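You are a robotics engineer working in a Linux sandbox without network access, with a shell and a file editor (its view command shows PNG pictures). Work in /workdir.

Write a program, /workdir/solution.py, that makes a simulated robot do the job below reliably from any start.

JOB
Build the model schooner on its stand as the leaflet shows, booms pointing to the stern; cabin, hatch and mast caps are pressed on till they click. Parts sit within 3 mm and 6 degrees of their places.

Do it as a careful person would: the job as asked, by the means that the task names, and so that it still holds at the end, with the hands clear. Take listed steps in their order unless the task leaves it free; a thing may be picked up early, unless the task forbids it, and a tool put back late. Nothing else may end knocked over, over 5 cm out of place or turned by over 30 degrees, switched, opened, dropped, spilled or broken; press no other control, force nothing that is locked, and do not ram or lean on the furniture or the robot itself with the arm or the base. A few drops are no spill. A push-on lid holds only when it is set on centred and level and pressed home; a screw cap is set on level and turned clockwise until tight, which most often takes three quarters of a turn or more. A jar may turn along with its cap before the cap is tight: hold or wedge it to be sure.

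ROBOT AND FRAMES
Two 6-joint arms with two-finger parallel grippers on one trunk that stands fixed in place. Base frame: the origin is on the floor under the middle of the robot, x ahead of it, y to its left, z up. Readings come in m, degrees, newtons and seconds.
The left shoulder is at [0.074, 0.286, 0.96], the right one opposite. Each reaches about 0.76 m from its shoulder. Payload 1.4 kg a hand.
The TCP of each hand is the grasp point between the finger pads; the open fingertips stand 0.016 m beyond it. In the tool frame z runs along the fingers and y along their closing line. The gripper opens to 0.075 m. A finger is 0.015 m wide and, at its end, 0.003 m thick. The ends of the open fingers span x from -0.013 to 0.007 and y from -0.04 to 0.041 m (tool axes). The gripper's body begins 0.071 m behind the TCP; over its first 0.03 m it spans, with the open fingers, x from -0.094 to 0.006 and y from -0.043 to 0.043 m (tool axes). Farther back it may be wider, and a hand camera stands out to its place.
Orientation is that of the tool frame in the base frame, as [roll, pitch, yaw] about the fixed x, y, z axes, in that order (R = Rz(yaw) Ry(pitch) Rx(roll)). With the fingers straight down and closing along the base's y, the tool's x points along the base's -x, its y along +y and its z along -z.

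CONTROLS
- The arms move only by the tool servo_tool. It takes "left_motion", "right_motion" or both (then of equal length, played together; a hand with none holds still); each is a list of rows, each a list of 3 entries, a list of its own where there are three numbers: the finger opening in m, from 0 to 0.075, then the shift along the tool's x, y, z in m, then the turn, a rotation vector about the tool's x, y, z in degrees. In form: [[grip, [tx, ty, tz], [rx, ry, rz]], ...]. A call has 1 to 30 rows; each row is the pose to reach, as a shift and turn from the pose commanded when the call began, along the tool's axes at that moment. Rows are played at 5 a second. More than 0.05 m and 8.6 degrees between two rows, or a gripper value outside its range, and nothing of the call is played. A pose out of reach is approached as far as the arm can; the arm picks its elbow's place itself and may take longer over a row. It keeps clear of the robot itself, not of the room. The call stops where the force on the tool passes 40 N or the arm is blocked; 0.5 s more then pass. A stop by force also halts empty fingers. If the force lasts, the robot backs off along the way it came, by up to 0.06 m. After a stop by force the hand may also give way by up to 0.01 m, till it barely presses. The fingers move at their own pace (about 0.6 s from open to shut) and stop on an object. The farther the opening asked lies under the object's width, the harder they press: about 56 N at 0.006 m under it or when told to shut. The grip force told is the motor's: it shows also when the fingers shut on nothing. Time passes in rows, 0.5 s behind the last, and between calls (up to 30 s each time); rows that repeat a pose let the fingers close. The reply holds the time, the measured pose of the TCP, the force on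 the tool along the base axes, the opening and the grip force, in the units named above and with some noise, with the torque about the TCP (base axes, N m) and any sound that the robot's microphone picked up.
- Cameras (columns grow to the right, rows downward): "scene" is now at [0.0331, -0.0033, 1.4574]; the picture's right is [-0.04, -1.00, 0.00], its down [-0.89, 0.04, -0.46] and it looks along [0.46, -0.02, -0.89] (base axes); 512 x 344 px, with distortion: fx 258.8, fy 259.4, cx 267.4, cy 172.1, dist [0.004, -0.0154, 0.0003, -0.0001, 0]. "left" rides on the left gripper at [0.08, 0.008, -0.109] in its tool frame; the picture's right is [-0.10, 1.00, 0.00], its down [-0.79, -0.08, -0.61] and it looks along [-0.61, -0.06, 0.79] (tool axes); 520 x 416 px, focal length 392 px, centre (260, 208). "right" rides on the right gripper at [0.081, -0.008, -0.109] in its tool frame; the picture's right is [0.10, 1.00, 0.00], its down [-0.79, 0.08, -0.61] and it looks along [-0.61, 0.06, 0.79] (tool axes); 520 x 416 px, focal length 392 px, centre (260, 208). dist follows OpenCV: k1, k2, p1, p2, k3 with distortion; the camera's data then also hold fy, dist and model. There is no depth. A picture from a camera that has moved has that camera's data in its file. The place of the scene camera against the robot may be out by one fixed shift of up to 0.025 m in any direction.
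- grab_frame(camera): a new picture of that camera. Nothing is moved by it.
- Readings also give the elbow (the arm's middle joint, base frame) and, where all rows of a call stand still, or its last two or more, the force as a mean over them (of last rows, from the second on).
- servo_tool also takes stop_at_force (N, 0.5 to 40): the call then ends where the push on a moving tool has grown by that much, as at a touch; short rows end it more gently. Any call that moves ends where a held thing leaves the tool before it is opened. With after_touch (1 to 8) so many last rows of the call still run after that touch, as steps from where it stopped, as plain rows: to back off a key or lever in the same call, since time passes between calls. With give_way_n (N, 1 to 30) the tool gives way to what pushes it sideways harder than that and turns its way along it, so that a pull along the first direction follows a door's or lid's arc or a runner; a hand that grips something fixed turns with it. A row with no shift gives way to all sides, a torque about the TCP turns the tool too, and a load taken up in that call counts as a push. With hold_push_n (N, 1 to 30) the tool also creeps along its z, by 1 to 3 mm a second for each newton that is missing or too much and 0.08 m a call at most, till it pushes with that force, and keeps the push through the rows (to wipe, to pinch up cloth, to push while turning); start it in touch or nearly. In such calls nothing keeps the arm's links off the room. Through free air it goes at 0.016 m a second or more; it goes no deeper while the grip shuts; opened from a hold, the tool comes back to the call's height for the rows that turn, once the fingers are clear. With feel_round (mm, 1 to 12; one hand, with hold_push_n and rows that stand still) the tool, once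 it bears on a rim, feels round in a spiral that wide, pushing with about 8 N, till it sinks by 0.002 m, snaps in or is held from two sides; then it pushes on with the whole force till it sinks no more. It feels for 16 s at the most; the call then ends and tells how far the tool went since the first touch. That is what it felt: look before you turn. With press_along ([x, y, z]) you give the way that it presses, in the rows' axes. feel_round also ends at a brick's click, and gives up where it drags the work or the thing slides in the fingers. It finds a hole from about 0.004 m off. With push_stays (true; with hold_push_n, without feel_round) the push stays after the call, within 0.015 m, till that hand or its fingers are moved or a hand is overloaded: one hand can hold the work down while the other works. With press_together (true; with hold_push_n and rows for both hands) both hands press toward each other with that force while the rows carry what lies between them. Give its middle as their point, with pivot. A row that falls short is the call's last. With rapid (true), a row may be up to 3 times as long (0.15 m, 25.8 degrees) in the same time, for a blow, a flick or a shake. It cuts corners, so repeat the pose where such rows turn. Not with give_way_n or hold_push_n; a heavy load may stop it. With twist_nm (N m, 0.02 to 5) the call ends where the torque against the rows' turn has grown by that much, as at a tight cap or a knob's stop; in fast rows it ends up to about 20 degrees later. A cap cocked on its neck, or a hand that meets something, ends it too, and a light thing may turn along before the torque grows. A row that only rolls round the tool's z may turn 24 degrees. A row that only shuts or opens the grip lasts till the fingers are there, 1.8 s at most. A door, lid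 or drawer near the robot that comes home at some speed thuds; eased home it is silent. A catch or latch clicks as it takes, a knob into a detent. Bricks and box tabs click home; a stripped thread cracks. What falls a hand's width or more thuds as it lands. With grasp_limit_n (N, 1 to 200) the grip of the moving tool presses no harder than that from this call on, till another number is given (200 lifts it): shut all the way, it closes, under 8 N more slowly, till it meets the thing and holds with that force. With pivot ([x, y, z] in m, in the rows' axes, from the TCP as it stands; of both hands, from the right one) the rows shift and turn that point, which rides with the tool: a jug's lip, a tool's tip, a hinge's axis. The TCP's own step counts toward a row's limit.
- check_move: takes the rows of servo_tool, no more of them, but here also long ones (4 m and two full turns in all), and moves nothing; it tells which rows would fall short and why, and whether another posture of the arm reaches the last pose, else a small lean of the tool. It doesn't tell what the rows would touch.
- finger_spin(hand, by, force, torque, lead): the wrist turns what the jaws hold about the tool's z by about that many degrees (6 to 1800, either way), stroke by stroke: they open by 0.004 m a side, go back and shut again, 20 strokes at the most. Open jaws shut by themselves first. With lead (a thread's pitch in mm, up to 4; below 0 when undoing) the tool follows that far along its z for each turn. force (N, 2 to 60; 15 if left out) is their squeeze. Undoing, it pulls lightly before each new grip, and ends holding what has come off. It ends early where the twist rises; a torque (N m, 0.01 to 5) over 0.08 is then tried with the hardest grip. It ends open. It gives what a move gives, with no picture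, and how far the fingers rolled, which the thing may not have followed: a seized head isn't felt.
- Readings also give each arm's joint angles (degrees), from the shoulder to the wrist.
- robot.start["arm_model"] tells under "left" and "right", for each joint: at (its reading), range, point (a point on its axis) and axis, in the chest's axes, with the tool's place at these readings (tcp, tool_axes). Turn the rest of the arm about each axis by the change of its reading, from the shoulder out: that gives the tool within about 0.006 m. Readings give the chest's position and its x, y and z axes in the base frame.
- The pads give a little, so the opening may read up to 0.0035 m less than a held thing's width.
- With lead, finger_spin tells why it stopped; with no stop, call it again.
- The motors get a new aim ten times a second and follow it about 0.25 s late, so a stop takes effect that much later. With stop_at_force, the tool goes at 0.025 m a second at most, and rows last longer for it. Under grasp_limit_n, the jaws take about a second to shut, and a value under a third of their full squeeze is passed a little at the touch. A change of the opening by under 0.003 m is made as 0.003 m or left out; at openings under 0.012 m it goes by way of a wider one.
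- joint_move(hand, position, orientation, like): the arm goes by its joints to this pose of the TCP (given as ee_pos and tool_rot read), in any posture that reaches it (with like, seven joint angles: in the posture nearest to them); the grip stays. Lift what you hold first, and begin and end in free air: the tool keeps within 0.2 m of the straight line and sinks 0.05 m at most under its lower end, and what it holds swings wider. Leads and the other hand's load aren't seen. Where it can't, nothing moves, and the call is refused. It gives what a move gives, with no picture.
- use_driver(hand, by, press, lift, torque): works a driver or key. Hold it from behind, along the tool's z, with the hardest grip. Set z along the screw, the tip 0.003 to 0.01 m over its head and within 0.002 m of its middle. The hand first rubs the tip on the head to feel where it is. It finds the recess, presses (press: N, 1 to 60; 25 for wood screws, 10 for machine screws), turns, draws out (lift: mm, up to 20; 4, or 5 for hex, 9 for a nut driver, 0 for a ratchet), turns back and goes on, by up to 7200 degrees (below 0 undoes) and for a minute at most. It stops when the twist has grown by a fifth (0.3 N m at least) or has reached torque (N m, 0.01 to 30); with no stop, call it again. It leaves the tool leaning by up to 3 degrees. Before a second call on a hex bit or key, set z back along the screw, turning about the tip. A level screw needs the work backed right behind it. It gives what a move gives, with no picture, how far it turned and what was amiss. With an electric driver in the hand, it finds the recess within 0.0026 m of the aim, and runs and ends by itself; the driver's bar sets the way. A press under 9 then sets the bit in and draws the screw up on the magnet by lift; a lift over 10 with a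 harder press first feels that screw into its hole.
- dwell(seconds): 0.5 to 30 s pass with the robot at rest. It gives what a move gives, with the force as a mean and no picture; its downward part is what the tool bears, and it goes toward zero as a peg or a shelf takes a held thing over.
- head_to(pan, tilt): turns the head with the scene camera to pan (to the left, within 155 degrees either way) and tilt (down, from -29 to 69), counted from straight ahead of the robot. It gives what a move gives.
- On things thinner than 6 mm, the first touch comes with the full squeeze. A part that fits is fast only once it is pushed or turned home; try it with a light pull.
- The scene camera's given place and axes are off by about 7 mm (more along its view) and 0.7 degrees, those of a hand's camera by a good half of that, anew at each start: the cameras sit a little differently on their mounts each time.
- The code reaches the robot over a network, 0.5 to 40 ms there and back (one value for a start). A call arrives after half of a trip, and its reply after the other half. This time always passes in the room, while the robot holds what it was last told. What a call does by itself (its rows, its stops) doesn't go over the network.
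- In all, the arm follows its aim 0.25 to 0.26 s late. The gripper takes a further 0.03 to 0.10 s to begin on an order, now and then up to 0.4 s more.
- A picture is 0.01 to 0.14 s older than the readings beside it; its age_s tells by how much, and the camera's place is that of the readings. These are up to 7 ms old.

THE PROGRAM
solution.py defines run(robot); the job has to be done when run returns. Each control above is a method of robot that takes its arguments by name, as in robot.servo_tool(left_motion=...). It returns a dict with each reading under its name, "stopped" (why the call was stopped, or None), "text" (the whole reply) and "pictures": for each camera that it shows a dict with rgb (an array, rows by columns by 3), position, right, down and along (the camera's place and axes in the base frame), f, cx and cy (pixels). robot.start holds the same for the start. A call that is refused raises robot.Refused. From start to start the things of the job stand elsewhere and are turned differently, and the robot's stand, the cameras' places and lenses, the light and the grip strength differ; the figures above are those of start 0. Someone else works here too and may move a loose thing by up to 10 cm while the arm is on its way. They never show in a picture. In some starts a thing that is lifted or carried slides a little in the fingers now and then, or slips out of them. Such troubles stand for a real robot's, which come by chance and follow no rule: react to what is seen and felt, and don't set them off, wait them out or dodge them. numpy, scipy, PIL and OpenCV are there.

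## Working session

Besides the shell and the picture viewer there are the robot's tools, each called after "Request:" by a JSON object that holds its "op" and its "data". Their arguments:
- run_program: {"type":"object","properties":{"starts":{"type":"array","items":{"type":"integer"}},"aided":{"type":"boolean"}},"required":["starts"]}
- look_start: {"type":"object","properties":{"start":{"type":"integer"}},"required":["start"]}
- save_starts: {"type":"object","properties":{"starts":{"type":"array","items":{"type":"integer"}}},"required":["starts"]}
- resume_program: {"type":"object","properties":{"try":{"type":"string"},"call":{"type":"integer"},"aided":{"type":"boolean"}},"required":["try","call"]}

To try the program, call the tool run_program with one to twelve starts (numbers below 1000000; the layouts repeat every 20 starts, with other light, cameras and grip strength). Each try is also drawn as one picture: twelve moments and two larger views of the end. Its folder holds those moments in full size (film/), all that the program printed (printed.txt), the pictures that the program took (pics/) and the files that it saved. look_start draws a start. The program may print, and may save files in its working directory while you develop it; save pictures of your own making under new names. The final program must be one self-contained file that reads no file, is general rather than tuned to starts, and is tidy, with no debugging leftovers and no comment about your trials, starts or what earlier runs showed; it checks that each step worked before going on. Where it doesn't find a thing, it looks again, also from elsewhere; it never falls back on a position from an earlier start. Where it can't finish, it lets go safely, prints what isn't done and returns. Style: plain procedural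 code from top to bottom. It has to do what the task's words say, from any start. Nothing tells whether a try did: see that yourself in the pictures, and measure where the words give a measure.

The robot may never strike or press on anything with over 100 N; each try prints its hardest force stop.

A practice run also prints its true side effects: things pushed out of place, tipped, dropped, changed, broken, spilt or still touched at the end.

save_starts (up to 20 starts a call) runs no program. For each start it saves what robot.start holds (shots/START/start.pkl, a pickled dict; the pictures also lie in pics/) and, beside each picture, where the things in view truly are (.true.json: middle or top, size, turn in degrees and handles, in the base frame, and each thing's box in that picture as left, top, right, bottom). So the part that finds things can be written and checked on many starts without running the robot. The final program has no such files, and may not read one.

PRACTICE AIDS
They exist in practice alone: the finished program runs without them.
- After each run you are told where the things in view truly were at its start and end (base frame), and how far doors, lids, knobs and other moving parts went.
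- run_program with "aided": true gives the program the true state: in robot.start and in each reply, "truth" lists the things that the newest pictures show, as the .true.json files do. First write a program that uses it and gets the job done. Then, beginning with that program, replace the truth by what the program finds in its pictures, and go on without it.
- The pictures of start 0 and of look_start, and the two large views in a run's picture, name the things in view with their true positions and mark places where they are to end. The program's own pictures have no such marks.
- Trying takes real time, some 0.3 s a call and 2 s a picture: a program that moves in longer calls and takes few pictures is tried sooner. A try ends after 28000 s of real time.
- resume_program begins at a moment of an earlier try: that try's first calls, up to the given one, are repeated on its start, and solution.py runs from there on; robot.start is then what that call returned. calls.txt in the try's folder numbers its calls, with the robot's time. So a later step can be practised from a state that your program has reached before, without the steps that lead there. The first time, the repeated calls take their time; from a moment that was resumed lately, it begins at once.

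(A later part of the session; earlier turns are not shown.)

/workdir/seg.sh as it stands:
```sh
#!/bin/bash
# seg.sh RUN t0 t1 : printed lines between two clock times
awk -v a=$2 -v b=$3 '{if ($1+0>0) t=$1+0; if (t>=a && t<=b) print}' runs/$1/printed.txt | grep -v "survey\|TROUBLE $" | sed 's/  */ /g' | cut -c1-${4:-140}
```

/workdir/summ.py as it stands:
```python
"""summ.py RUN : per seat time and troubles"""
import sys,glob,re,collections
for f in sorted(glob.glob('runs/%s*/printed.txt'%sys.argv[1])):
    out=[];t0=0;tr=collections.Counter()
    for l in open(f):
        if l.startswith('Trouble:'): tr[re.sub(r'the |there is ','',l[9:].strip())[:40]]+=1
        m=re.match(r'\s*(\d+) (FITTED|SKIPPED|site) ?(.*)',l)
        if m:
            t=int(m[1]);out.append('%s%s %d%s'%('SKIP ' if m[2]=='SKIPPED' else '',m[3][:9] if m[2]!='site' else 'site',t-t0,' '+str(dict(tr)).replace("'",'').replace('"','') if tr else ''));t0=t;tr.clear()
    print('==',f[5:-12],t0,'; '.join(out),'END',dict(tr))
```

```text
truly, at the start (base frame, m): model stand middle [0.502, -0.057, 0.794], turned -38.0 degrees; black keel middle [0.257, -0.05, 0.746], turned -84.0 degrees; red hull plank middle [0.34, -0.051, 0.746], turned 92.0 degrees; white hull plank middle [0.663, 0.341, 0.746], turned 163.0 degrees; yellow hull plank middle [0.474, 0.327, 0.746], turned -93.0 degrees; blue hull plank middle [0.398, 0.343, 0.746], turned -93.0 degrees; model deck middle [0.262, 0.28, 0.745], turned -93.0 degrees; model helm middle [0.443, -0.49, 0.747], turned 115.0 degrees; model cask middle [0.333, -0.126, 0.765], turned -130.0 degrees; model bowsprit middle [0.277, 0.112, 0.746], turned 136.0 degrees; jib sail middle [0.509, -0.392, 0.815], turned -93.0 degrees; model mast middle [0.515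, -0.256, 0.817], turned -93.0 degrees; model mast middle [0.512, -0.311, 0.817], turned -93.0 degrees; large gaff sail middle [0.482, -0.287, 0.817], turned -93.0 degrees; small gaff sail middle [0.444, -0.385, 0.813], turned -93.0 degrees; model cabin middle [0.374, -0.229, 0.773], turned 7.0 degrees
truly, at the end (base frame, m): model stand middle [0.442, 0.017, 0.794], turned -98.0 degrees; black keel middle [0.442, 0.021, 0.774], turned -98.0 degrees; red hull plank middle [0.442, 0.018, 0.786], turned -98.0 degrees; white hull plank middle [0.441, 0.015, 0.798], turned -98.0 degrees; yellow hull plank middle [0.441, 0.013, 0.81], turned -98.0 degrees; blue hull plank middle [0.441, 0.011, 0.822], turned -98.0 degrees; model deck middle [0.441, 0.011, 0.833], turned -98.0 degrees; model helm middle [0.457, 0.126, 0.845], turned -98.0 degrees; model cask middle [0.444, -0.056, 0.842], turned 24.0 degrees; model cask middle [0.421, -0.052, 0.842], turned 126.0 degrees; model bowsprit middle [0.424, -0.122, 0.838], turned -94.0 degrees; jib sail middle [0.427, -0.09, 0.889], turned -98.0 degrees; model mast middle [0.447, 0.05, 0.892], turned -4.0 degrees; model mast middle [0.437, -0.025, 0.891], turned -172.0 degrees; large gaff sail middle [0.454, 0.093, 0.917], turned -99.0 degrees; small gaff sail middle [0.442, 0.003, 0.913], turned -99.0 degrees
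.1] [1.4, 0.2, 11.4]
1727   heard snap
1727   press 15 [-2.7 -1.9 -5.8] [-1.9, -1.3, 10.9]
1734   #333 check cap 0.55/0.81/52 s2 mast 0.89/1.00/12 s2 n7
1734   #334 check cap 0.71/1.00/43 s3 mast unseen n11
1734   seat cap [-0.1 -0.2  0.3 -0.1 -0.1  0. ]
1734 FITTED fore cap
1743   #335 ship deck 0.72/1.03/148 s2 n19 bad white  err [ 6 -1  0]
1751   #336 ship deck 0.76/1.07/116 s2 n20 bad keel err [ 6 -1  0]
The schooner is built.
END clock 1755.4 pics 336 calls 920 real 4695 cpu 331 fitted 19
.............................................................................................................................................................................................................................................................................................................................................................................................................................................................................................................................................................................................................................................................................................................................................................................................................................................................................................................................................................................................................................................................................................................................................................................................................................................................................................................................................................................................................................................................................................................................................................................................................................................................................................................................................................................................................................................................................................................................................................................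...................................................................................................

start 204: the program ran to its end; ended at 2249 s after 1138 calls; force stops 0; side effects: none; picture: runs/018_start204/film.png
truly, at the start (base frame, m): model stand middle [0.605, -0.064, 0.794], turned 25.0 degrees; black keel middle [0.325, -0.075, 0.746], turned -89.0 degrees; red hull plank middle [0.387, -0.054, 0.746], turned -85.0 degrees; white hull plank middle [0.632, 0.312, 0.746], turned 108.0 degrees; yellow hull plank middle [0.523, 0.256, 0.746], turned -89.0 degrees; blue hull plank middle [0.444, 0.246, 0.746], turned -88.0 degrees; model deck middle [0.358, 0.236, 0.745], turned -93.0 degrees; model helm middle [0.717, -0.364, 0.747], turned 52.0 degrees; model cask middle [0.554, -0.24, 0.753], turned -37.0 degrees; model cask middle [0.472, -0.086, 0.753], turned -130.0 degrees; model bowsprit middle [0.395, -0.254, 0.746], turned -2.0 degrees; jib sail middle [0.613, -0.426, 0.815], turned -89.0 degrees; model mast middle [0.611, -0.29, 0.817], turned -89.0 degrees; model mast middle [0.612, -0.345, 0.817], turned -89.0 degrees; large gaff sail middle [0.53, -0.318, 0.817], turned -84.0 degrees; small gaff sail middle [0.548, -0.423, 0.813], turned -89.0 degrees
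truly, at the end (base frame, m): model stand middle [0.469, -0.027, 0.794], turned -78.0 degrees; black keel middle [0.468, -0.021, 0.774], turned -78.0 degrees; red hull plank middle [0.469, -0.025, 0.786], turned -78.0 degrees; white hull plank middle [0.47, -0.028, 0.798], turned -78.0 degrees; yellow hull plank middle [0.471, -0.03, 0.81], turned -78.0 degrees; blue hull plank middle [0.471, -0.032, 0.822], turned -77.0 degrees; model deck middle [0.471, -0.032, 0.833], turned -77.0 degrees; model helm middle [0.446, 0.082, 0.845], turned -79.0 degrees; model cask middle [0.497, -0.093, 0.842], turned -116.0 degrees; model cask middle [0.474, -0.099, 0.842], turned -152.0 degrees; model bowsprit middle [0.501, -0.162, 0.838], turned -77.0 degrees; jib sail middle [0.493, -0.131, 0.889], turned -80.0 degrees; model mast middle [0.463, 0.007, 0.892], turned -32.0 degrees; model mast middle [0.48, -0.067, 0.891], turned 28.0 degrees; large gaff sail middle [0.454, 0.05, 0.917], turned -78.0 degrees; small gaff sail middle [0.476, -0.039, 0.913], turned -81.0 degrees
 0.79 [ 0.   0.  -0.   0.6 -0.3 -2.1]
2218   #401 check cap 0.51/0.76/42 s1 mast 0.72/0.79/12 s2 n7
2218   #402 check cap 0.65/0.91/44 s5 mast unseen n10
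2218   seat cap [-0.1  0.1  0.1 -0.1 -0.1  0. ]
2218 FITTED fore cap
2233   #403 ship deck 0.73/1.00/155 s3 n16 err [ 7 -4  1]
2243   slipped small gaff None 0.74 0.97 [-0.  -0.  -0.1  0.   0.1 -3.2]
2243   #404 ship deck 0.70/0.93/55 s1 n16 err [ 7 -4  0]
The schooner is built.
END clock 2248.7 pics 404 calls 1139 real 5473 cpu 448 fitted 19
................................................................................................................................................................................................................................................................................................................................................................................................................................................................................................................................................................................................................................................................................................................................................................................................................................................................................................................................................................................................................................................................................................................................................................................................................................................................................................................................................................................................................................................................................................................................................................................................................................................................................................................................................................................................................................................................................................................................................................................................................................................................................

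start 207: the program ran to its end; ended at 2084 s after 1043 calls; force stops 0; side effects: none; picture: runs/018_start207/film.png
truly, at the start (base frame, m): model stand middle [0.504, 0.087, 0.794], turned -29.0 degrees; black keel middle [0.388, -0.088, 0.746], turned 153.0 degrees; red hull plank middle [0.217, -0.111, 0.746], turned 93.0 degrees; white hull plank middle [0.665, 0.353, 0.746], turned 140.0 degrees; yellow hull plank middle [0.397, 0.322, 0.746], turned -88.0 degrees; blue hull plank middle [0.324, 0.334, 0.746], turned -88.0 degrees; model deck middle [0.223, 0.269, 0.745], turned -101.0 degrees; model helm middle [0.49, -0.025, 0.747], turned -62.0 degrees; model cask middle [0.45, -0.121, 0.765], turned -76.0 degrees; model bowsprit middle [0.278, 0.088, 0.746], turned 93.0 degrees; jib sail middle [0.49, -0.387, 0.815], turned -88.0 degrees; model mast middle [0.485, -0.252, 0.817], turned -88.0 degrees; model mast middle [0.487, -0.307, 0.817], turned -88.0 degrees; large gaff sail middle [0.31, -0.276, 0.817], turned -87.0 degrees; small gaff sail middle [0.425, -0.386, 0.813], turned -88.0 degrees; model cabin middle [0.304, -0.153, 0.749], turned 89.0 degrees
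truly, at the end (base frame, m): model stand middle [0.416, 0.079, 0.794], turned -118.0 degrees; black keel middle [0.418, 0.083, 0.774], turned -118.0 degrees; red hull plank middle [0.417, 0.08, 0.786], turned -118.0 degrees; white hull plank middle [0.415, 0.077, 0.798], turned -118.0 degrees; yellow hull plank middle [0.415, 0.075, 0.81], turned -118.0 degrees; blue hull plank middle [0.414, 0.074, 0.822], turned -119.0 degrees; model deck middle [0.414, 0.074, 0.833], turned -118.0 degrees; model helm middle [0.469, 0.176, 0.844], turned -118.0 degrees; model cask middle [0.373, 0.021, 0.842], turned -82.0 degrees; model cask middle [0.394, 0.01, 0.842], turned 104.0 degrees; model bowsprit middle [0.351, -0.045, 0.838], turned -117.0 degrees; jib sail middle [0.366, -0.016, 0.889], turned -118.0 degrees; model mast middle [0.434, 0.109, 0.892], turned -43.0 degrees; model mast middle [0.397, 0.041, 0.892], turned -92.0 degrees; large gaff sail middle [0.454, 0.147, 0.916], turned -118.0 degrees; small gaff sail middle [0.411, 0.066, 0.913], turned -121.0 degrees
 -0.  -0.1  0.8 -0. ]
2055   #361 check large  0.86/1.08/33 s2 mast unseen n8 bad jib err [-3 -2  0]
2064   #362 check large  0.45/0.73/188 s0 mast 0.92/1.17/26 s2 n18 err [-3 -3  0]
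2064   seat large gaff [ 0.1 -0.1  0.1 -0.   0.3  0.4] true [-2.8 -3.1  0.3] yaw 0 tilt 4
2064 FITTED large gaff
2070   #363 ship deck 0.77/1.03/128 s1 n21 err [-2 -3  0]
2075   #364 ship deck 0.70/0.91/99 s1 n18 err [-2 -3  0]
The schooner is built.
END clock 2083.7 pics 364 calls 1044 real 4924 cpu 403 fitted 19
................................................................................................................................................................................................................................................................................................................................................................................................................................................................................................................................................................................................................................................................................................................................................................................................................................................................................................................................................................................................................................................................................................................................................................................................................................................................................................................................................................................................................................................................................................................................................................................................................................................................................................................................................................................................................................................................................................................................................................................................................................................................................
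```

```bash
cd /workdir && export OMP_NUM_THREADS=1 OPENBLAS_NUM_THREADS=1; cp -r src src_v6; python summ.py 018 2>&1 | cut -c1-400 | head -120
```

```text
== 018_start202 2246 site 342; site 67 {right arm was stopped: stopped in row 5 : 1}; keel 126; red plank 147 {left arm was stopped: stopped in row 5 (: 1}; white pla 66; yellow pl 59; blue plan 67; deck 62; cabin 74; hatch 70; helm 497 {no way to move helm: 3, fingers missed helm: 3}; bowsprit 70; port cask 69; starboard 62; main mast 69; foremast 65; large gaf 64; small gaf 60; jib 62; main cap 
== 018_start204 2218 site 357; keel 187; red plank 53; white pla 164 {white plank isnt where it was: 1, no way to move white plank: 1}; yellow pl 57; blue plan 55; deck 66; cabin 63; hatch 75; helm 352 {no way to move helm: 3}; bowsprit 123 {fingers missed bowsprit: 1}; port cask 74; starboard 64; main mast 59; foremast 74; large gaf 101 {no way to move large gaff: 1}; small gaf 70; jib 81; main c
== 018_start207 2064 site 310; keel 161; red plank 83 {left arm didnt get where it was sent: 1}; white pla 104 {left arm was stopped: stopped in row 6 (: 1}; yellow pl 120 {left arm was stopped: stopped in row 9 (: 1}; blue plan 55; deck 63; cabin 80; hatch 117 {no way to move hatch: 1}; helm 151; bowsprit 73; port cask 85 {cask isnt where it was: 1}; starboard 104 {left arm didnt get where it was
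== 018_start211 2001 site 303; keel 157; red plank 81; white pla 65; yellow pl 62; blue plan 53; deck 58; cabin 70; hatch 87; helm 147; bowsprit 135 {no way to move bowsprit: 1}; port cask 136 {no way to move cask: 1}; starboard 154; main mast 84; foremast 60; large gaf 69; small gaf 66; jib 85; main cap 64; fore cap 65 END {}
== 018_start212 1966 site 273; site 113 {stand isnt where it was: 1}; keel 90; red plank 125; white pla 110 {no way to move white plank: 1}; yellow pl 65; blue plan 82; deck 70; cabin 88; hatch 60; helm 182 {helm hasnt got to its place: 1}; bowsprit 63; port cask 66; starboard 69; main mast 66; foremast 77; large gaf 63; small gaf 109 {small gaff doesnt sit as it should: 1}; jib 69; main cap 64; f
== 018_start214 1846 site 278; site 72 {stand isnt where it was: 1}; keel 132; red plank 50; white pla 59; yellow pl 61; blue plan 58; deck 62; cabin 71; hatch 73; helm 167; bowsprit 67; port cask 54; starboard 62; main mast 64; foremast 70; large gaf 94; small gaf 67; jib 71; main cap 69; fore cap 69; large gaf 76 END {}
== 018_start215 3176 site 306; keel 108; red plank 157; white pla 125 {no way to move white plank: 1}; yellow pl 54; blue plan 78; deck 57; cabin 88; hatch 60; helm 123; bowsprit 106 {bowsprit hasnt got to its place: 1}; port cask 58; starboard 164 {out of right arms reach: 1}; main mast 52; foremast 56; large gaf 67; small gaf 64; jib 185; main cap 69; fore cap 61; bowsprit 831 {bowsprit doesnt g
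== 018_start216 2528 site 340; keel 95; red plank 59; white pla 298 {left arm was stopped: stopped in row 1 (: 1, left arm was stopped: stopped in row 5 (: 1, white plank isnt where it was: 1}; yellow pl 83; blue plan 68; deck 57; cabin 69; hatch 280 {hatch hasnt got to its place: 2}; helm 124; bowsprit 387 {no way to move jib: 1, no way to move bowsprit: 2, bowsprit doesnt sit as it should: 1}; p
== 018_start217 1602 site 241; keel 220 {left arm was stopped: stopped in row 5 (: 1}; red plank 118 {right arm was stopped: stopped in row 4 : 1}; white pla 175 {no way to move white plank: 3}; yellow pl 86; blue plan 61; deck 55; cabin 94; hatch 71; helm 131; bowsprit 78; port cask 102; starboard 99; main mast 71 END {'no place to put mast down': 28}
== 018_start219 1734 site 252; keel 106; red plank 132; white pla 97; yellow pl 79 {right arm didnt get where it was sent: 1}; blue plan 57; deck 56; cabin 71; hatch 72; helm 162; bowsprit 70; port cask 58; starboard 79; main mast 60; foremast 63; large gaf 62; small gaf 71; jib 59; main cap 68; fore cap 60 END {}
```

```bash
cd /workdir && cat src/j_main.py
```

```text
# ---------------------------------------------------------------- keeping track of things

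TRIES = 16
SMALL = ("large gaff", "cabin", "hatch", "bowsprit", "cap", "cask", "helm", "mast", "jib", "small gaff")
EASEL = make_shape([(np.vstack([box((0, 200), (-212, 212), (0,)), box((135, 200), (-235, 235), (275,))]), "black")], step=10)


def slab(xs, ys, top, pose=np.eye(4)):
    """A block that stands on the table, given in metres."""
    return block(np.divide(xs, MM), np.divide(ys, MM), (700, top / MM), 60), pose


def rope_off(things, margin=0.1):
    """Keeps the hands out of where these things may have got to."""
    corners = np.vstack([carry(pose, shape.corners) for shape, pose in placed(things)])
    (x, y, _), (far_x, far_y, _) = corners.min(0) - margin, corners.max(0) + margin
    world.fixtures["unseen"] = slab((x, far_x), (y, far_y), TRAY_TOP + (0.11 if named("stand") == [] or "stand" in [thing.name for thing in things] else 0.015))


def note_walls():
    """The leaflet stands on a strut before the wall; at each side, another wall or table may begin just beyond the things."""
    sideways = np.concatenate([carry(pose_of(thing), thing.shape.corners)[:, 1] for thing in world.things] + [(-0.5, 0.45)])
    world.fixtures["left"] = slab((0, 0.9), sideways.max() + (0.02, 0.1), 1.4)
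    world.fixtures["right"] = slab((0, 0.9), sideways.min() - (0.2, 0.12), 0.9)
    world.fixtures["back"] = slab((0.68, 0.9), (-0.7, 0.7), 1.3)
    for leaflet in named("leaflet"):
        world.fixtures["easel"] = EASEL, pose_of(leaflet)
        world.fixtures["back"] = slab((0.15, 0.25), (-0.9, 0.9), 1.4, shifted(pose_of(leaflet), -Z * pose_of(leaflet)[2, 3]))


def table_cells():
    """The cells of the map where a part may lie."""
    places = MAP.places.reshape(-1, 3) + Z * 0.01
    free = (places[:, 0] > 0.17) & (places[:, 1] > -0.66)
    for shape, pose in (world.fixtures["left"], world.fixtures["back"]) if named("leaflet") else ():
        free &= clearance(shape, carry(inverse(pose), places)) > -0.05 * (shape is world.fixtures["left"][0])
    free = free.reshape(MAP.size[::-1])
    return free & ~cells_near(named("leaflet"), 0) if named("leaflet") else free


def look_from_the_head():
    """Finds the big things in a picture of the whole table."""
    world.robot.head_to(pan=0, tilt=62)
    view = scene_picture()
    for name in filter(is_missing, BIG):
        for fit in candidates([view], name, MAP.places[..., 0] > 0.17)[:1]:
            log("  scene", name, round(fit.score, 2))  #D
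            if fit.score > 0.75:
                pose = resting(name, turn(Z * heading(fit.pose[:3, 0])), carry(fit.pose, SHAPES[name].centre) * (1, 1, 0) + Z * TABLE)
                thing = add_thing(name, pose, spread((40, 40, 0.1), (0.05, 0.05, 5)))
                learn(thing, view.camera, *evidence(fit, pose, spread(1.5, 1)))
                aim_view(view)
    view.fits = {}; say("scene", None, view)  #D


def stock_tray():
    """The kit comes with the masts, the jib and the small gaff in their places on the tray; later views check that."""
    for name in ("mast", "jib", "small gaff"):
        for place in tray_stations(name):
            if is_missing(name):
                add_thing(name, place.local, spread((0.6, 0.6, 0.2), (0.7, 0.7, 0.1 if name == "mast" else 3)), place.parent, place)


def confirm(thing):
    """Looks for a thing where it was last seen, from up to three sides. Returns whether it is there."""
    earlier, laden = [], any(other.parent is thing for other in world.things)
    slip = (thing, spread((40, 40, 0.1), (0.1, 0.1, 12)), frame(middle_of(thing))) if laden and thing.name == "stand" else shove_of(thing)
    for _ in range(2 + laden):
        arm = go_to_see([thing], middle_of(thing), 0.2 + (1.3 + laden) * min(thing.shape.radius, 0.12), earlier)
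        if arm:
            view = look(arm, slip)
            say("confirm", thing, view)  #D
            earlier.append(view.pose[:3, 3])
            if shows(view, thing) and view.fits[thing].score > 0.55:
                thing.confirmed = True
                return True
    return False


def search(names, wanted, most):
    """Surveys the wanted cells of the map with the hands' cameras and finds the missing things of these names."""
    if any(map(is_missing, names)):
        find(names, survey(wanted & table_cells(), most), wanted & table_cells())


def search_everywhere(names):
    world.fixtures["unseen"] = slab((0.15, 0.9), (-0.7, 0.7), TRAY_TOP + (0.11 if is_missing("stand") or is_missing("large gaff") else 0.015))
    search(names, MAP.places[..., 0] < 0.8, 7)
    del world.fixtures["unseen"]
    world.sought = [name for name in (*world.sought, *names) if is_missing(name)]


def look_round():
    """Calibrates the cameras and finds the kit, with the hands high till all tall things are known."""
    note_walls()
    world.fixtures["unseen"] = slab((0.15, 0.9), (-0.7, 0.7), TRAY_TOP + 0.13)
    for arm in world.arms.values():
        park(arm)
        calibrate_mount(arm)
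    look_from_the_head()
    stock_tray()
    note_walls()
    views = []
    for arm in world.arms.values():
        plain = [thing for thing in world.things if thing.name in BIG[:4]]
        for thing in sorted(plain, key=lambda thing: norm(middle_of(thing) - arm.parent.local[:3, 3]))[:3]:
            if go_to_see([thing], middle_of(thing), 0.38, arms=[arm]):
                views.append(study(calibrate_mount(arm)))
                say("lock", thing, views[-1])  #D
        park(arm)
    kit = [thing for thing in world.things if thing.name != "leaflet"]
    wanted = table_cells() & (cells_near(kit, 0.15) if len(kit) > 8 else True)
    views += survey(wanted, 6)
    for thing in list(world.things):
        if thing.name != "leaflet" and thing in world.things and not any(shows(view, thing) for view in views) and not confirm(thing):
            forget(thing)
    lacked_tray, world.lost = is_missing("tray"), []
    find(BIG, views, wanted)
    if lacked_tray:
        stock_tray()
    note_walls()
    for tray in named("tray"):
        find(["large gaff"], views, cells_near([tray], 0))
    find(["large gaff"], views, wanted)
    if not is_missing("large gaff"):
        world.fixtures["unseen"] = slab((0.15, 0.9), (-0.7, 0.7), TRAY_TOP + 0.015)
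    find(SMALL[1:], views, wanted)
    search_everywhere(BIG + SMALL)
    note_walls()
    report_things(); dump_world('world.pkl')  #D


def note_loss(thing):
    """A held thing has left the fingers: it has slid home if it was on a pin or in a hole, else it has to be found again."""
    thing.misses = 2
    let_go(thing, thing.socket)
    if not thing.socket:
        forget(thing)


def take_stock():
    """Frees a held part, and looks again for all that isn't where it was."""
    world.fixtures.pop("unseen", None)
    for load in filter(None, map(load_of, world.arms.values())):
        if has_slipped(load):
            note_loss(load)
        elif load.socket and load.clicked:
            let_go(load, load.socket)
        elif load.socket:
            lift(load)
    doubted = [thing for thing in world.things if thing.misses >= 2 and thing.parent not in world.arms.values()
               and (is_loose(thing) or thing.name == "stand")]
    for arm in world.arms.values() if doubted or world.lost else ():
        park(arm)
    for thing in doubted:
        rope_off([thing])
        if thing.misses >= 2 and not confirm(thing):
            if world.fitted and thing.name == "stand":
                raise Trouble("the stand isn't where it was")
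            forget(thing)
    while world.lost:
        lost = world.lost.pop()
        rope_off([lost])
        search([lost.name], cells_near([lost], 0.13), 2)
        search_everywhere([lost.name])
        report_things()  #D
    world.fixtures.pop("unseen", None)


def need(name):
    """The loose things of this name; they are looked for if none is known."""
    for _ in range(2):
        things = [thing for thing in named(name) if thing not in world.fitted.values()]
        if things:
            return things
        search_everywhere([name])
    raise Trouble("the %s can't be found" % name)


# ---------------------------------------------------------------- making room

def neighbours_of(thing, distance):
    """The loose things within that distance, the nearest first."""
    gaps = {other: apart(*placed([other, thing]), distance) for other in world.things if other is not thing and is_loose(other)}
    return sorted((other for other in gaps if gaps[other] < distance), key=gaps.get)


def lies_on(other, thing):
    """Whether lifting the thing would lift the other one too."""
    return not other.socket and not thing.socket and middle_of(other)[2] > middle_of(thing)[2] - 0.02 and apart(
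        (thing.shape, shifted(pose_of(thing), Z * 0.006)), *placed([other]), 0.01) < min(0, apart(*placed([thing, other]), 0.01) - MM)


def drag_shifts(thing, others):
    """The shifts by which a thing could be dragged if these others were gone, the most promising first."""
    pose, options = shifted(pose_of(thing), Z * 0.003), []
    around = boxed([(placed(other for other in world.things if other is not thing and other not in others), 0)])
    on_table = carry(pose, thing.shape.corners)[:, 2].min() < TABLE + 0.008
    for angle, length in itertools.product(np.arange(12) * np.pi / 6, (0.03, 0.06, 0.1, 0.14, 0.19)[:5 if on_table else 1]):
        shift = turn(Z * angle) @ X * length
        rooms = [gap([(thing.shape, shifted(pose, shift * share))], around, 0.03, floor=0) for share in np.linspace(0, 1, 6)]
        place = middle_of(thing) + shift
        if min(rooms[1:]) > min(rooms[0], 0.005) - 0.5 * MM and (world.table @ (*place[:2], 1)).max() < -0.01:
            options.append((remoteness(place) + 0.5 * length - 1.5 * rooms[-1], len(options), shift))
    return [shift for _, _, shift in sorted(options)] if not thing.socket and ("gaff" not in thing.name or pose[2, 2] < 0.5) else []


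def make_room(thing, patience):
    """Takes the first step of the easiest way to a grip on a thing: a neighbour is put away, or the thing is dragged or put elsewhere."""
    pose, others = pose_of(thing), [other for other in neighbours_of(thing, 0.25) if not lies_on(thing, other)]
    grip = easiest_grip(thing, pose, others)
    least, gone, room, pull = grip.cost + 2 * world.failures * (not grip.gone), grip.gone, grip.bodies, None
    for shift in drag_shifts(thing, others)[:12]:
        path = [(thing.shape, shifted(pose, shift * share + Z * 0.003)) for share in (0.25, 0.5, 0.75, 1)]
        swept = in_the_path(path, others)
        cost = (1.5 if thing.name in PLANKS else 13 if thing.name in ROUND else 8) + 10 * norm(shift)
        plan = cost + bother_of(swept) < least and (plan_drag(thing, shift, swept) or plan_drag(thing, shift, others))
        if plan:
            path += bodies_along(*plan, (0, shift / 2, shift, way_off(plan[1])), 0)
            swept, later = in_the_path(path, others), easiest_grip(thing, shifted(pose, shift), others)
            cost += later.cost + bother_of(set(swept) - set(later.gone))
            if cost < least:
                least, gone, room, pull = cost, swept, path + later.bodies, (shift, plan)
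    log("  room", thing.name, round(least, 1), [other.name for other in gone], pull and pull[0] * 1000)  #D
    world.reserved = world.reserved + room if patience < 1 else room
    if gone:
        put_away(min(gone, key=lambda other: middle_of(other)[0]), patience)
    elif pull:
        drag(thing, *pull)
    elif np.isfinite(least):
        log("snatch", thing.name, grip.arm.name, grip.lines, round(grip.width * 1000), np.arcsin((pose @ grip.spin @ grip.grip)[2, :3]) / DEG)  #D
        pick_up(thing, grip)
        if not grip.lines.any():
            bring_near(thing, pose[:3, :3])


def bring_near(thing, rest):
    """Sets a thing that is held anyhow down in a handy place, with the same side up as before, to be looked at anew."""
    world.reserved = []
    transfer(thing, [station(each.local, cost=each.cost + 30 * remoteness(each.local[:3, 3]), final=True)
                     for each in free_stations(thing, 120, [rest])])
    forget(thing)


def set_aside(thing):
    """Puts a held thing down anywhere; if the fingers let it lie in no other way, it is set down to topple over."""
    start, tilted = [station(pose_of(thing))], [DOWN @ turn(Y * angle * DEG) @ thing.local[:3, :3] for angle in (0, 20, -20)]
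    if plan_route(thing, start + (places := spare_stations(thing, 80)), 1):
        return transfer(thing, places)
    world.reserved = []
    for height, rests in itertools.product((0, 0.005, 0.012, 0.025), ((), tilted)):
        places = [station(shifted(each.local, Z * height), cost=each.cost, final=True) for each in free_stations(thing, 80, rests)]
        plan = plan_route(thing, start + places, 1)
        if plan:
            thing.out = plan.out
            return put_down(thing, plan.to)
    raise Trouble("there is no place to put the %s down" % thing.name)


def put_away(thing, patience):
    if thing.parent in world.arms.values():
        return set_aside(thing)
    move(thing, spare_stations(thing, 40), patience)


def move(thing, stations, patience=2):
    """Transfers a thing; what lies on it goes first, and room is made if there is no way or the grips keep failing."""
    for load in filter(None, map(load_of, world.arms.values())):
        if load is not thing:
            set_aside(load)
    for other in neighbours_of(thing, 0.004) if patience else ():
        if lies_on(other, thing):
            log("  burden", other.name)  #D
            put_away(other, patience - 1)
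    try:
        return transfer(thing, stations)
    except NoRoute:
        if thing.parent in world.arms.values():
            set_aside(thing)
        elif patience:
            make_room(thing, patience - 1)
        raise


# ---------------------------------------------------------------- the job

def choose_site():
    """Where to build: athwart the robot, well within the reach of both arms, with little to clear away."""
    need("tray")
    stand = need("stand")[0]
    world.table = ConvexHull(np.vstack([carry(pose_of(thing), thing.shape.corners)[:, :2] for thing in world.things])).equations
    now = *pose_of(stand)[:2, 3], heading(pose_of(stand)[:3, 0]) / DEG
    sites, scale = np.vstack([now, *world.tried, world.random.uniform((0.36, -0.15, -120), (0.53, 0.3, -65), (1500, 3))]), (0.05, 0.08, 25)
    costs = lengths((sites - (0.42, 0, -95)) / scale) ** 2 + 1.5 * (np.arange(len(sites)) > 0)
    costs += sum(0.7 * np.exp(-lengths((sites - tried) / scale) ** 2) for tried in world.tried[2:])
    least = np.inf
    for cost, (x, y, yaw) in sorted(zip(costs, sites.tolist())):
        site = frame((x, y, TABLE), turn(Z * yaw * DEG))
        for thing in world.things:
            if cost < least and thing is not stand and in_the_yard(thing.name, pose_of(thing), site):
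                cost += 100 if not is_loose(thing) or thing.socket else 4 if thing.name in PLANKS else 2 if thing.name == "helm" else 1.2
        if cost < least:
            least, best, world.site = cost, (x, y, yaw), site
    world.tried.append(best)
    log("site", world.site[:2, 3] * 1000, round(heading(world.site[:, 0]) / DEG), round(least, 1))  #D


def clear_the_yard(but=None):
    for thing in list(world.things):
        if is_loose(thing) and thing is not but and not thing.socket and in_the_yard(thing.name, pose_of(thing), world.site, 0.7):
            put_away(thing, 2)


def place_the_stand():
    choose_site()
    stand, place = need("stand")[0], station(world.site, final=True)
    if stand.parent or np.any(np.greater(error_of(stand, place), (0.02, 10 * DEG))):
        clear_the_yard()
        move(stand, [place])
    world.site = pose_of(stand)


def is_within(thing, place):
    """Whether a part is well within what is asked; a gaff also must not have pulled its mast over to one side."""
    if "gaff" in thing.name and abs(place.parent.local[1, 2]) > 3 * DEG:
        return False
    return np.all(np.less(error_of(thing, place), (2.3 * MM, 4.6 * DEG)))


def is_seated(thing, place, eyes):
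    """Looks from two sides whether a part sits as it should."""
    earlier = []
    for eye in [*eyes, None, None]:
        if len(earlier) < 2:
            eye = eye or go_to_see([thing], middle_of(thing), 0.2 + thing.shape.radius, earlier)
        if len(earlier) < 2 and eye:
            view = look(eye, *ship_slips(), shove_of(thing))
            say("check", thing, view, place.parent)  #D
            earlier += [view.pose[:3, 3]] * shows(view, thing)
    thing.misses = 0 if earlier else 2
    report_seat(thing, place)  #D
    if height_over(thing, place) < -MM:
        settle(thing, place)
    return earlier and is_within(thing, place)


def look_on_the_seat(seat):
    """Looks whether a part that has been lost has fallen into its seat."""
    place = seat_stations(seat)[0]
    thing = add_thing(SEATS[seat][0], place.local, spread(0.3, 1), place.parent, place)
    if not is_seated(thing, place, []) or not confirm(thing):
        world.things.remove(thing)


def fit_part(seat):
    """Brings a part to its seat, or goes on with one that is partly there, and checks it."""
    if seat == "keel" and not any(keel.socket for keel in named(seat)) and error_of(need("stand")[0], station(world.site))[0] > 0.03:
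        place_the_stand()
    stations = seat_stations(seat)
    place, world.site = stations[0], pose_of(named("stand")[0])
    if all(thing in world.fitted.values() for thing in named(SEATS[seat][0])):
        look_on_the_seat(seat)
    thing = min(need(SEATS[seat][0]), key=lambda thing: (thing.parent not in world.arms.values(), beside(thing, place)))
    if not is_in_line(thing, place):
        clear_the_yard(thing)
        eyes = move(thing, stations)
    elif thing.name in CLICKING and not thing.clicked and error_of(thing, place)[1] < 4.6 * DEG:
        eyes = press_on(thing)
    else:
        eyes = [] if is_within(thing, place) else adjust(thing, place)
    if not is_seated(thing, place, eyes):
        raise Trouble("the %s doesn't sit as it should" % seat)
    if thing.name in CLICKING and not thing.clicked:
        raise Trouble("the %s hasn't clicked" % seat)
    settle(thing, place)
    world.fitted[seat], world.reserved = thing, []
    log("FITTED", seat)  #D


def check_the_ship():
    """Looks the ship over from both sides; what has come out of place counts as not fitted again."""
    parts = {seat: part for seat, part in world.fitted.items() if part.name not in (*PLANKS, "mast")}
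    for part in parts.values():
        loosen(part, spread((0.2, 0.2, 0.7), (0.3, 0.3, 5 if "gaff" in part.name else 1)))
    middle, views = middle_of(world.fitted["deck"]) + Z * 0.05, []
    for arm in world.arms.values():
        if go_to_see([world.fitted[seat] for seat in ("deck", "main mast", "foremast")], middle, 0.34, [view.pose[:3, 3] for view in views], arms=[arm]):
            views.append(look(arm, *ship_slips()))
            say("ship", world.fitted["deck"], views[-1])  #D
    for seat, part in parts.items():
        place = seat_stations(seat)[0]
        sits = any(shows(view, part) for view in views) and is_within(part, place) or is_seated(part, place, [])
        if not sits or (part.name in CLICKING and not part.clicked):
            del world.fitted[seat]


def persist(step, *arguments):
    """Does a step; after trouble it takes stock and tries again."""
    for _ in range(TRIES):
        try:
            take_stock()
            return step(*arguments)
        except Exception as trouble:
            print("Trouble:", trouble)
            log("TROUBLE", "" if isinstance(trouble, Trouble) else "CRASH " + _tb.format_exc()[-700:])  #D
    raise Trouble("a step has failed again and again")


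def empty_hands():
    for arm in world.arms.values():
        if load_of(arm):
            set_aside(load_of(arm))
    for arm in world.arms.values():
        park(arm)


def run(robot):
    begin(robot)
    try:
        persist(look_round)
        persist(place_the_stand)
        for _ in range(3):
            for seat in SEATS:
                if seat not in world.fitted:
                    persist(fit_part, seat)
            persist(check_the_ship)
            if len(world.fitted) == len(SEATS):
                break
    except Trouble as trouble:
        print("Giving up:", trouble)
    try:
        persist(empty_hands)
    except Trouble:
        print("The hands couldn't be cleared.")
    missing = [seat for seat in SEATS if seat not in world.fitted]
    print("Not done: " + ", ".join(missing) if missing else "The schooner is built.")
```

```bash
cd /workdir && ./seg.sh 018_start217 1595 1628 220 | head -60
```

```text
1597 down 0 [ 0.2 -0.2 0.2]
1602 #277 check mast 0.78/1.08/127 s2 deck 0.79/0.91/48 s2 n20 err [9 2 0]
1602 #278 check mast 0.84/1.17/136 s1 deck 0.73/0.95/86 s6 n8 err [9 2 0]
1602 seat mast [-0.1 -0.2 0. 0. -0. -0. ] true [ 8.9 1.4 -0.4] yaw 1 tilt 0
1602 FITTED main mast
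1602 mast right legs 1 value 3.1 width 7.5 tilt 22 to [421.4 -9.3 837.9]
1612 #279 hover mast 0.83/1.18/126 s1 n5 err [9 1 0]
1614 #280 hover mast 0.76/1.11/126 s6 n5 err [9 1 0]
1619 grip miss [1. 1.3 1. ]
1621 grip miss [-0.7 1.2 -1.5]
1623 grip miss [ 1.9 -2. 3.4]
1624 width 6.9 of 7.5 moved [-1.8 -0.3 -3.3]
1627 #281 lifted mast 0.77/0.93/86 s1 n5 err [9 1 0]
Trouble: there is no place to put the mast down
Trouble: there is no place to put the mast down
Trouble: there is no place to put the mast down
Trouble: there is no place to put the mast down
Trouble: there is no place to put the mast down
Trouble: there is no place to put the mast down
Trouble: there is no place to put the mast down
Trouble: there is no place to put the mast down
Trouble: there is no place to put the mast down
Trouble: there is no place to put the mast down
Trouble: there is no place to put the mast down
Trouble: there is no place to put the mast down
Trouble: there is no place to put the mast down
Trouble: there is no place to put the mast down
Giving up: a step has failed again and again
Trouble: there is no place to put the mast down
Trouble: there is no place to put the mast down
Trouble: there is no place to put the mast down
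Trouble: there is no place to put the mast down
Trouble: there is no place to put the mast down
Trouble: there is no place to put the mast down
Trouble: there is no place to put the mast down
Trouble: there is no place to put the mast down
Trouble: there is no place to put the mast down
Trouble: there is no place to put the mast down
Trouble: there is no place to put the mast down
Trouble: there is no place to put the mast down
Trouble: there is no place to put the mast down
Trouble: there is no place to put the mast down
The hands couldn't be cleared.
Not done: foremast, large gaff, small gaff, jib, main cap, fore cap
END clock 1627.2 pics 281 calls 832 real 4130 cpu 617 fitted 13
............................................................................................................................................................................................................................
```

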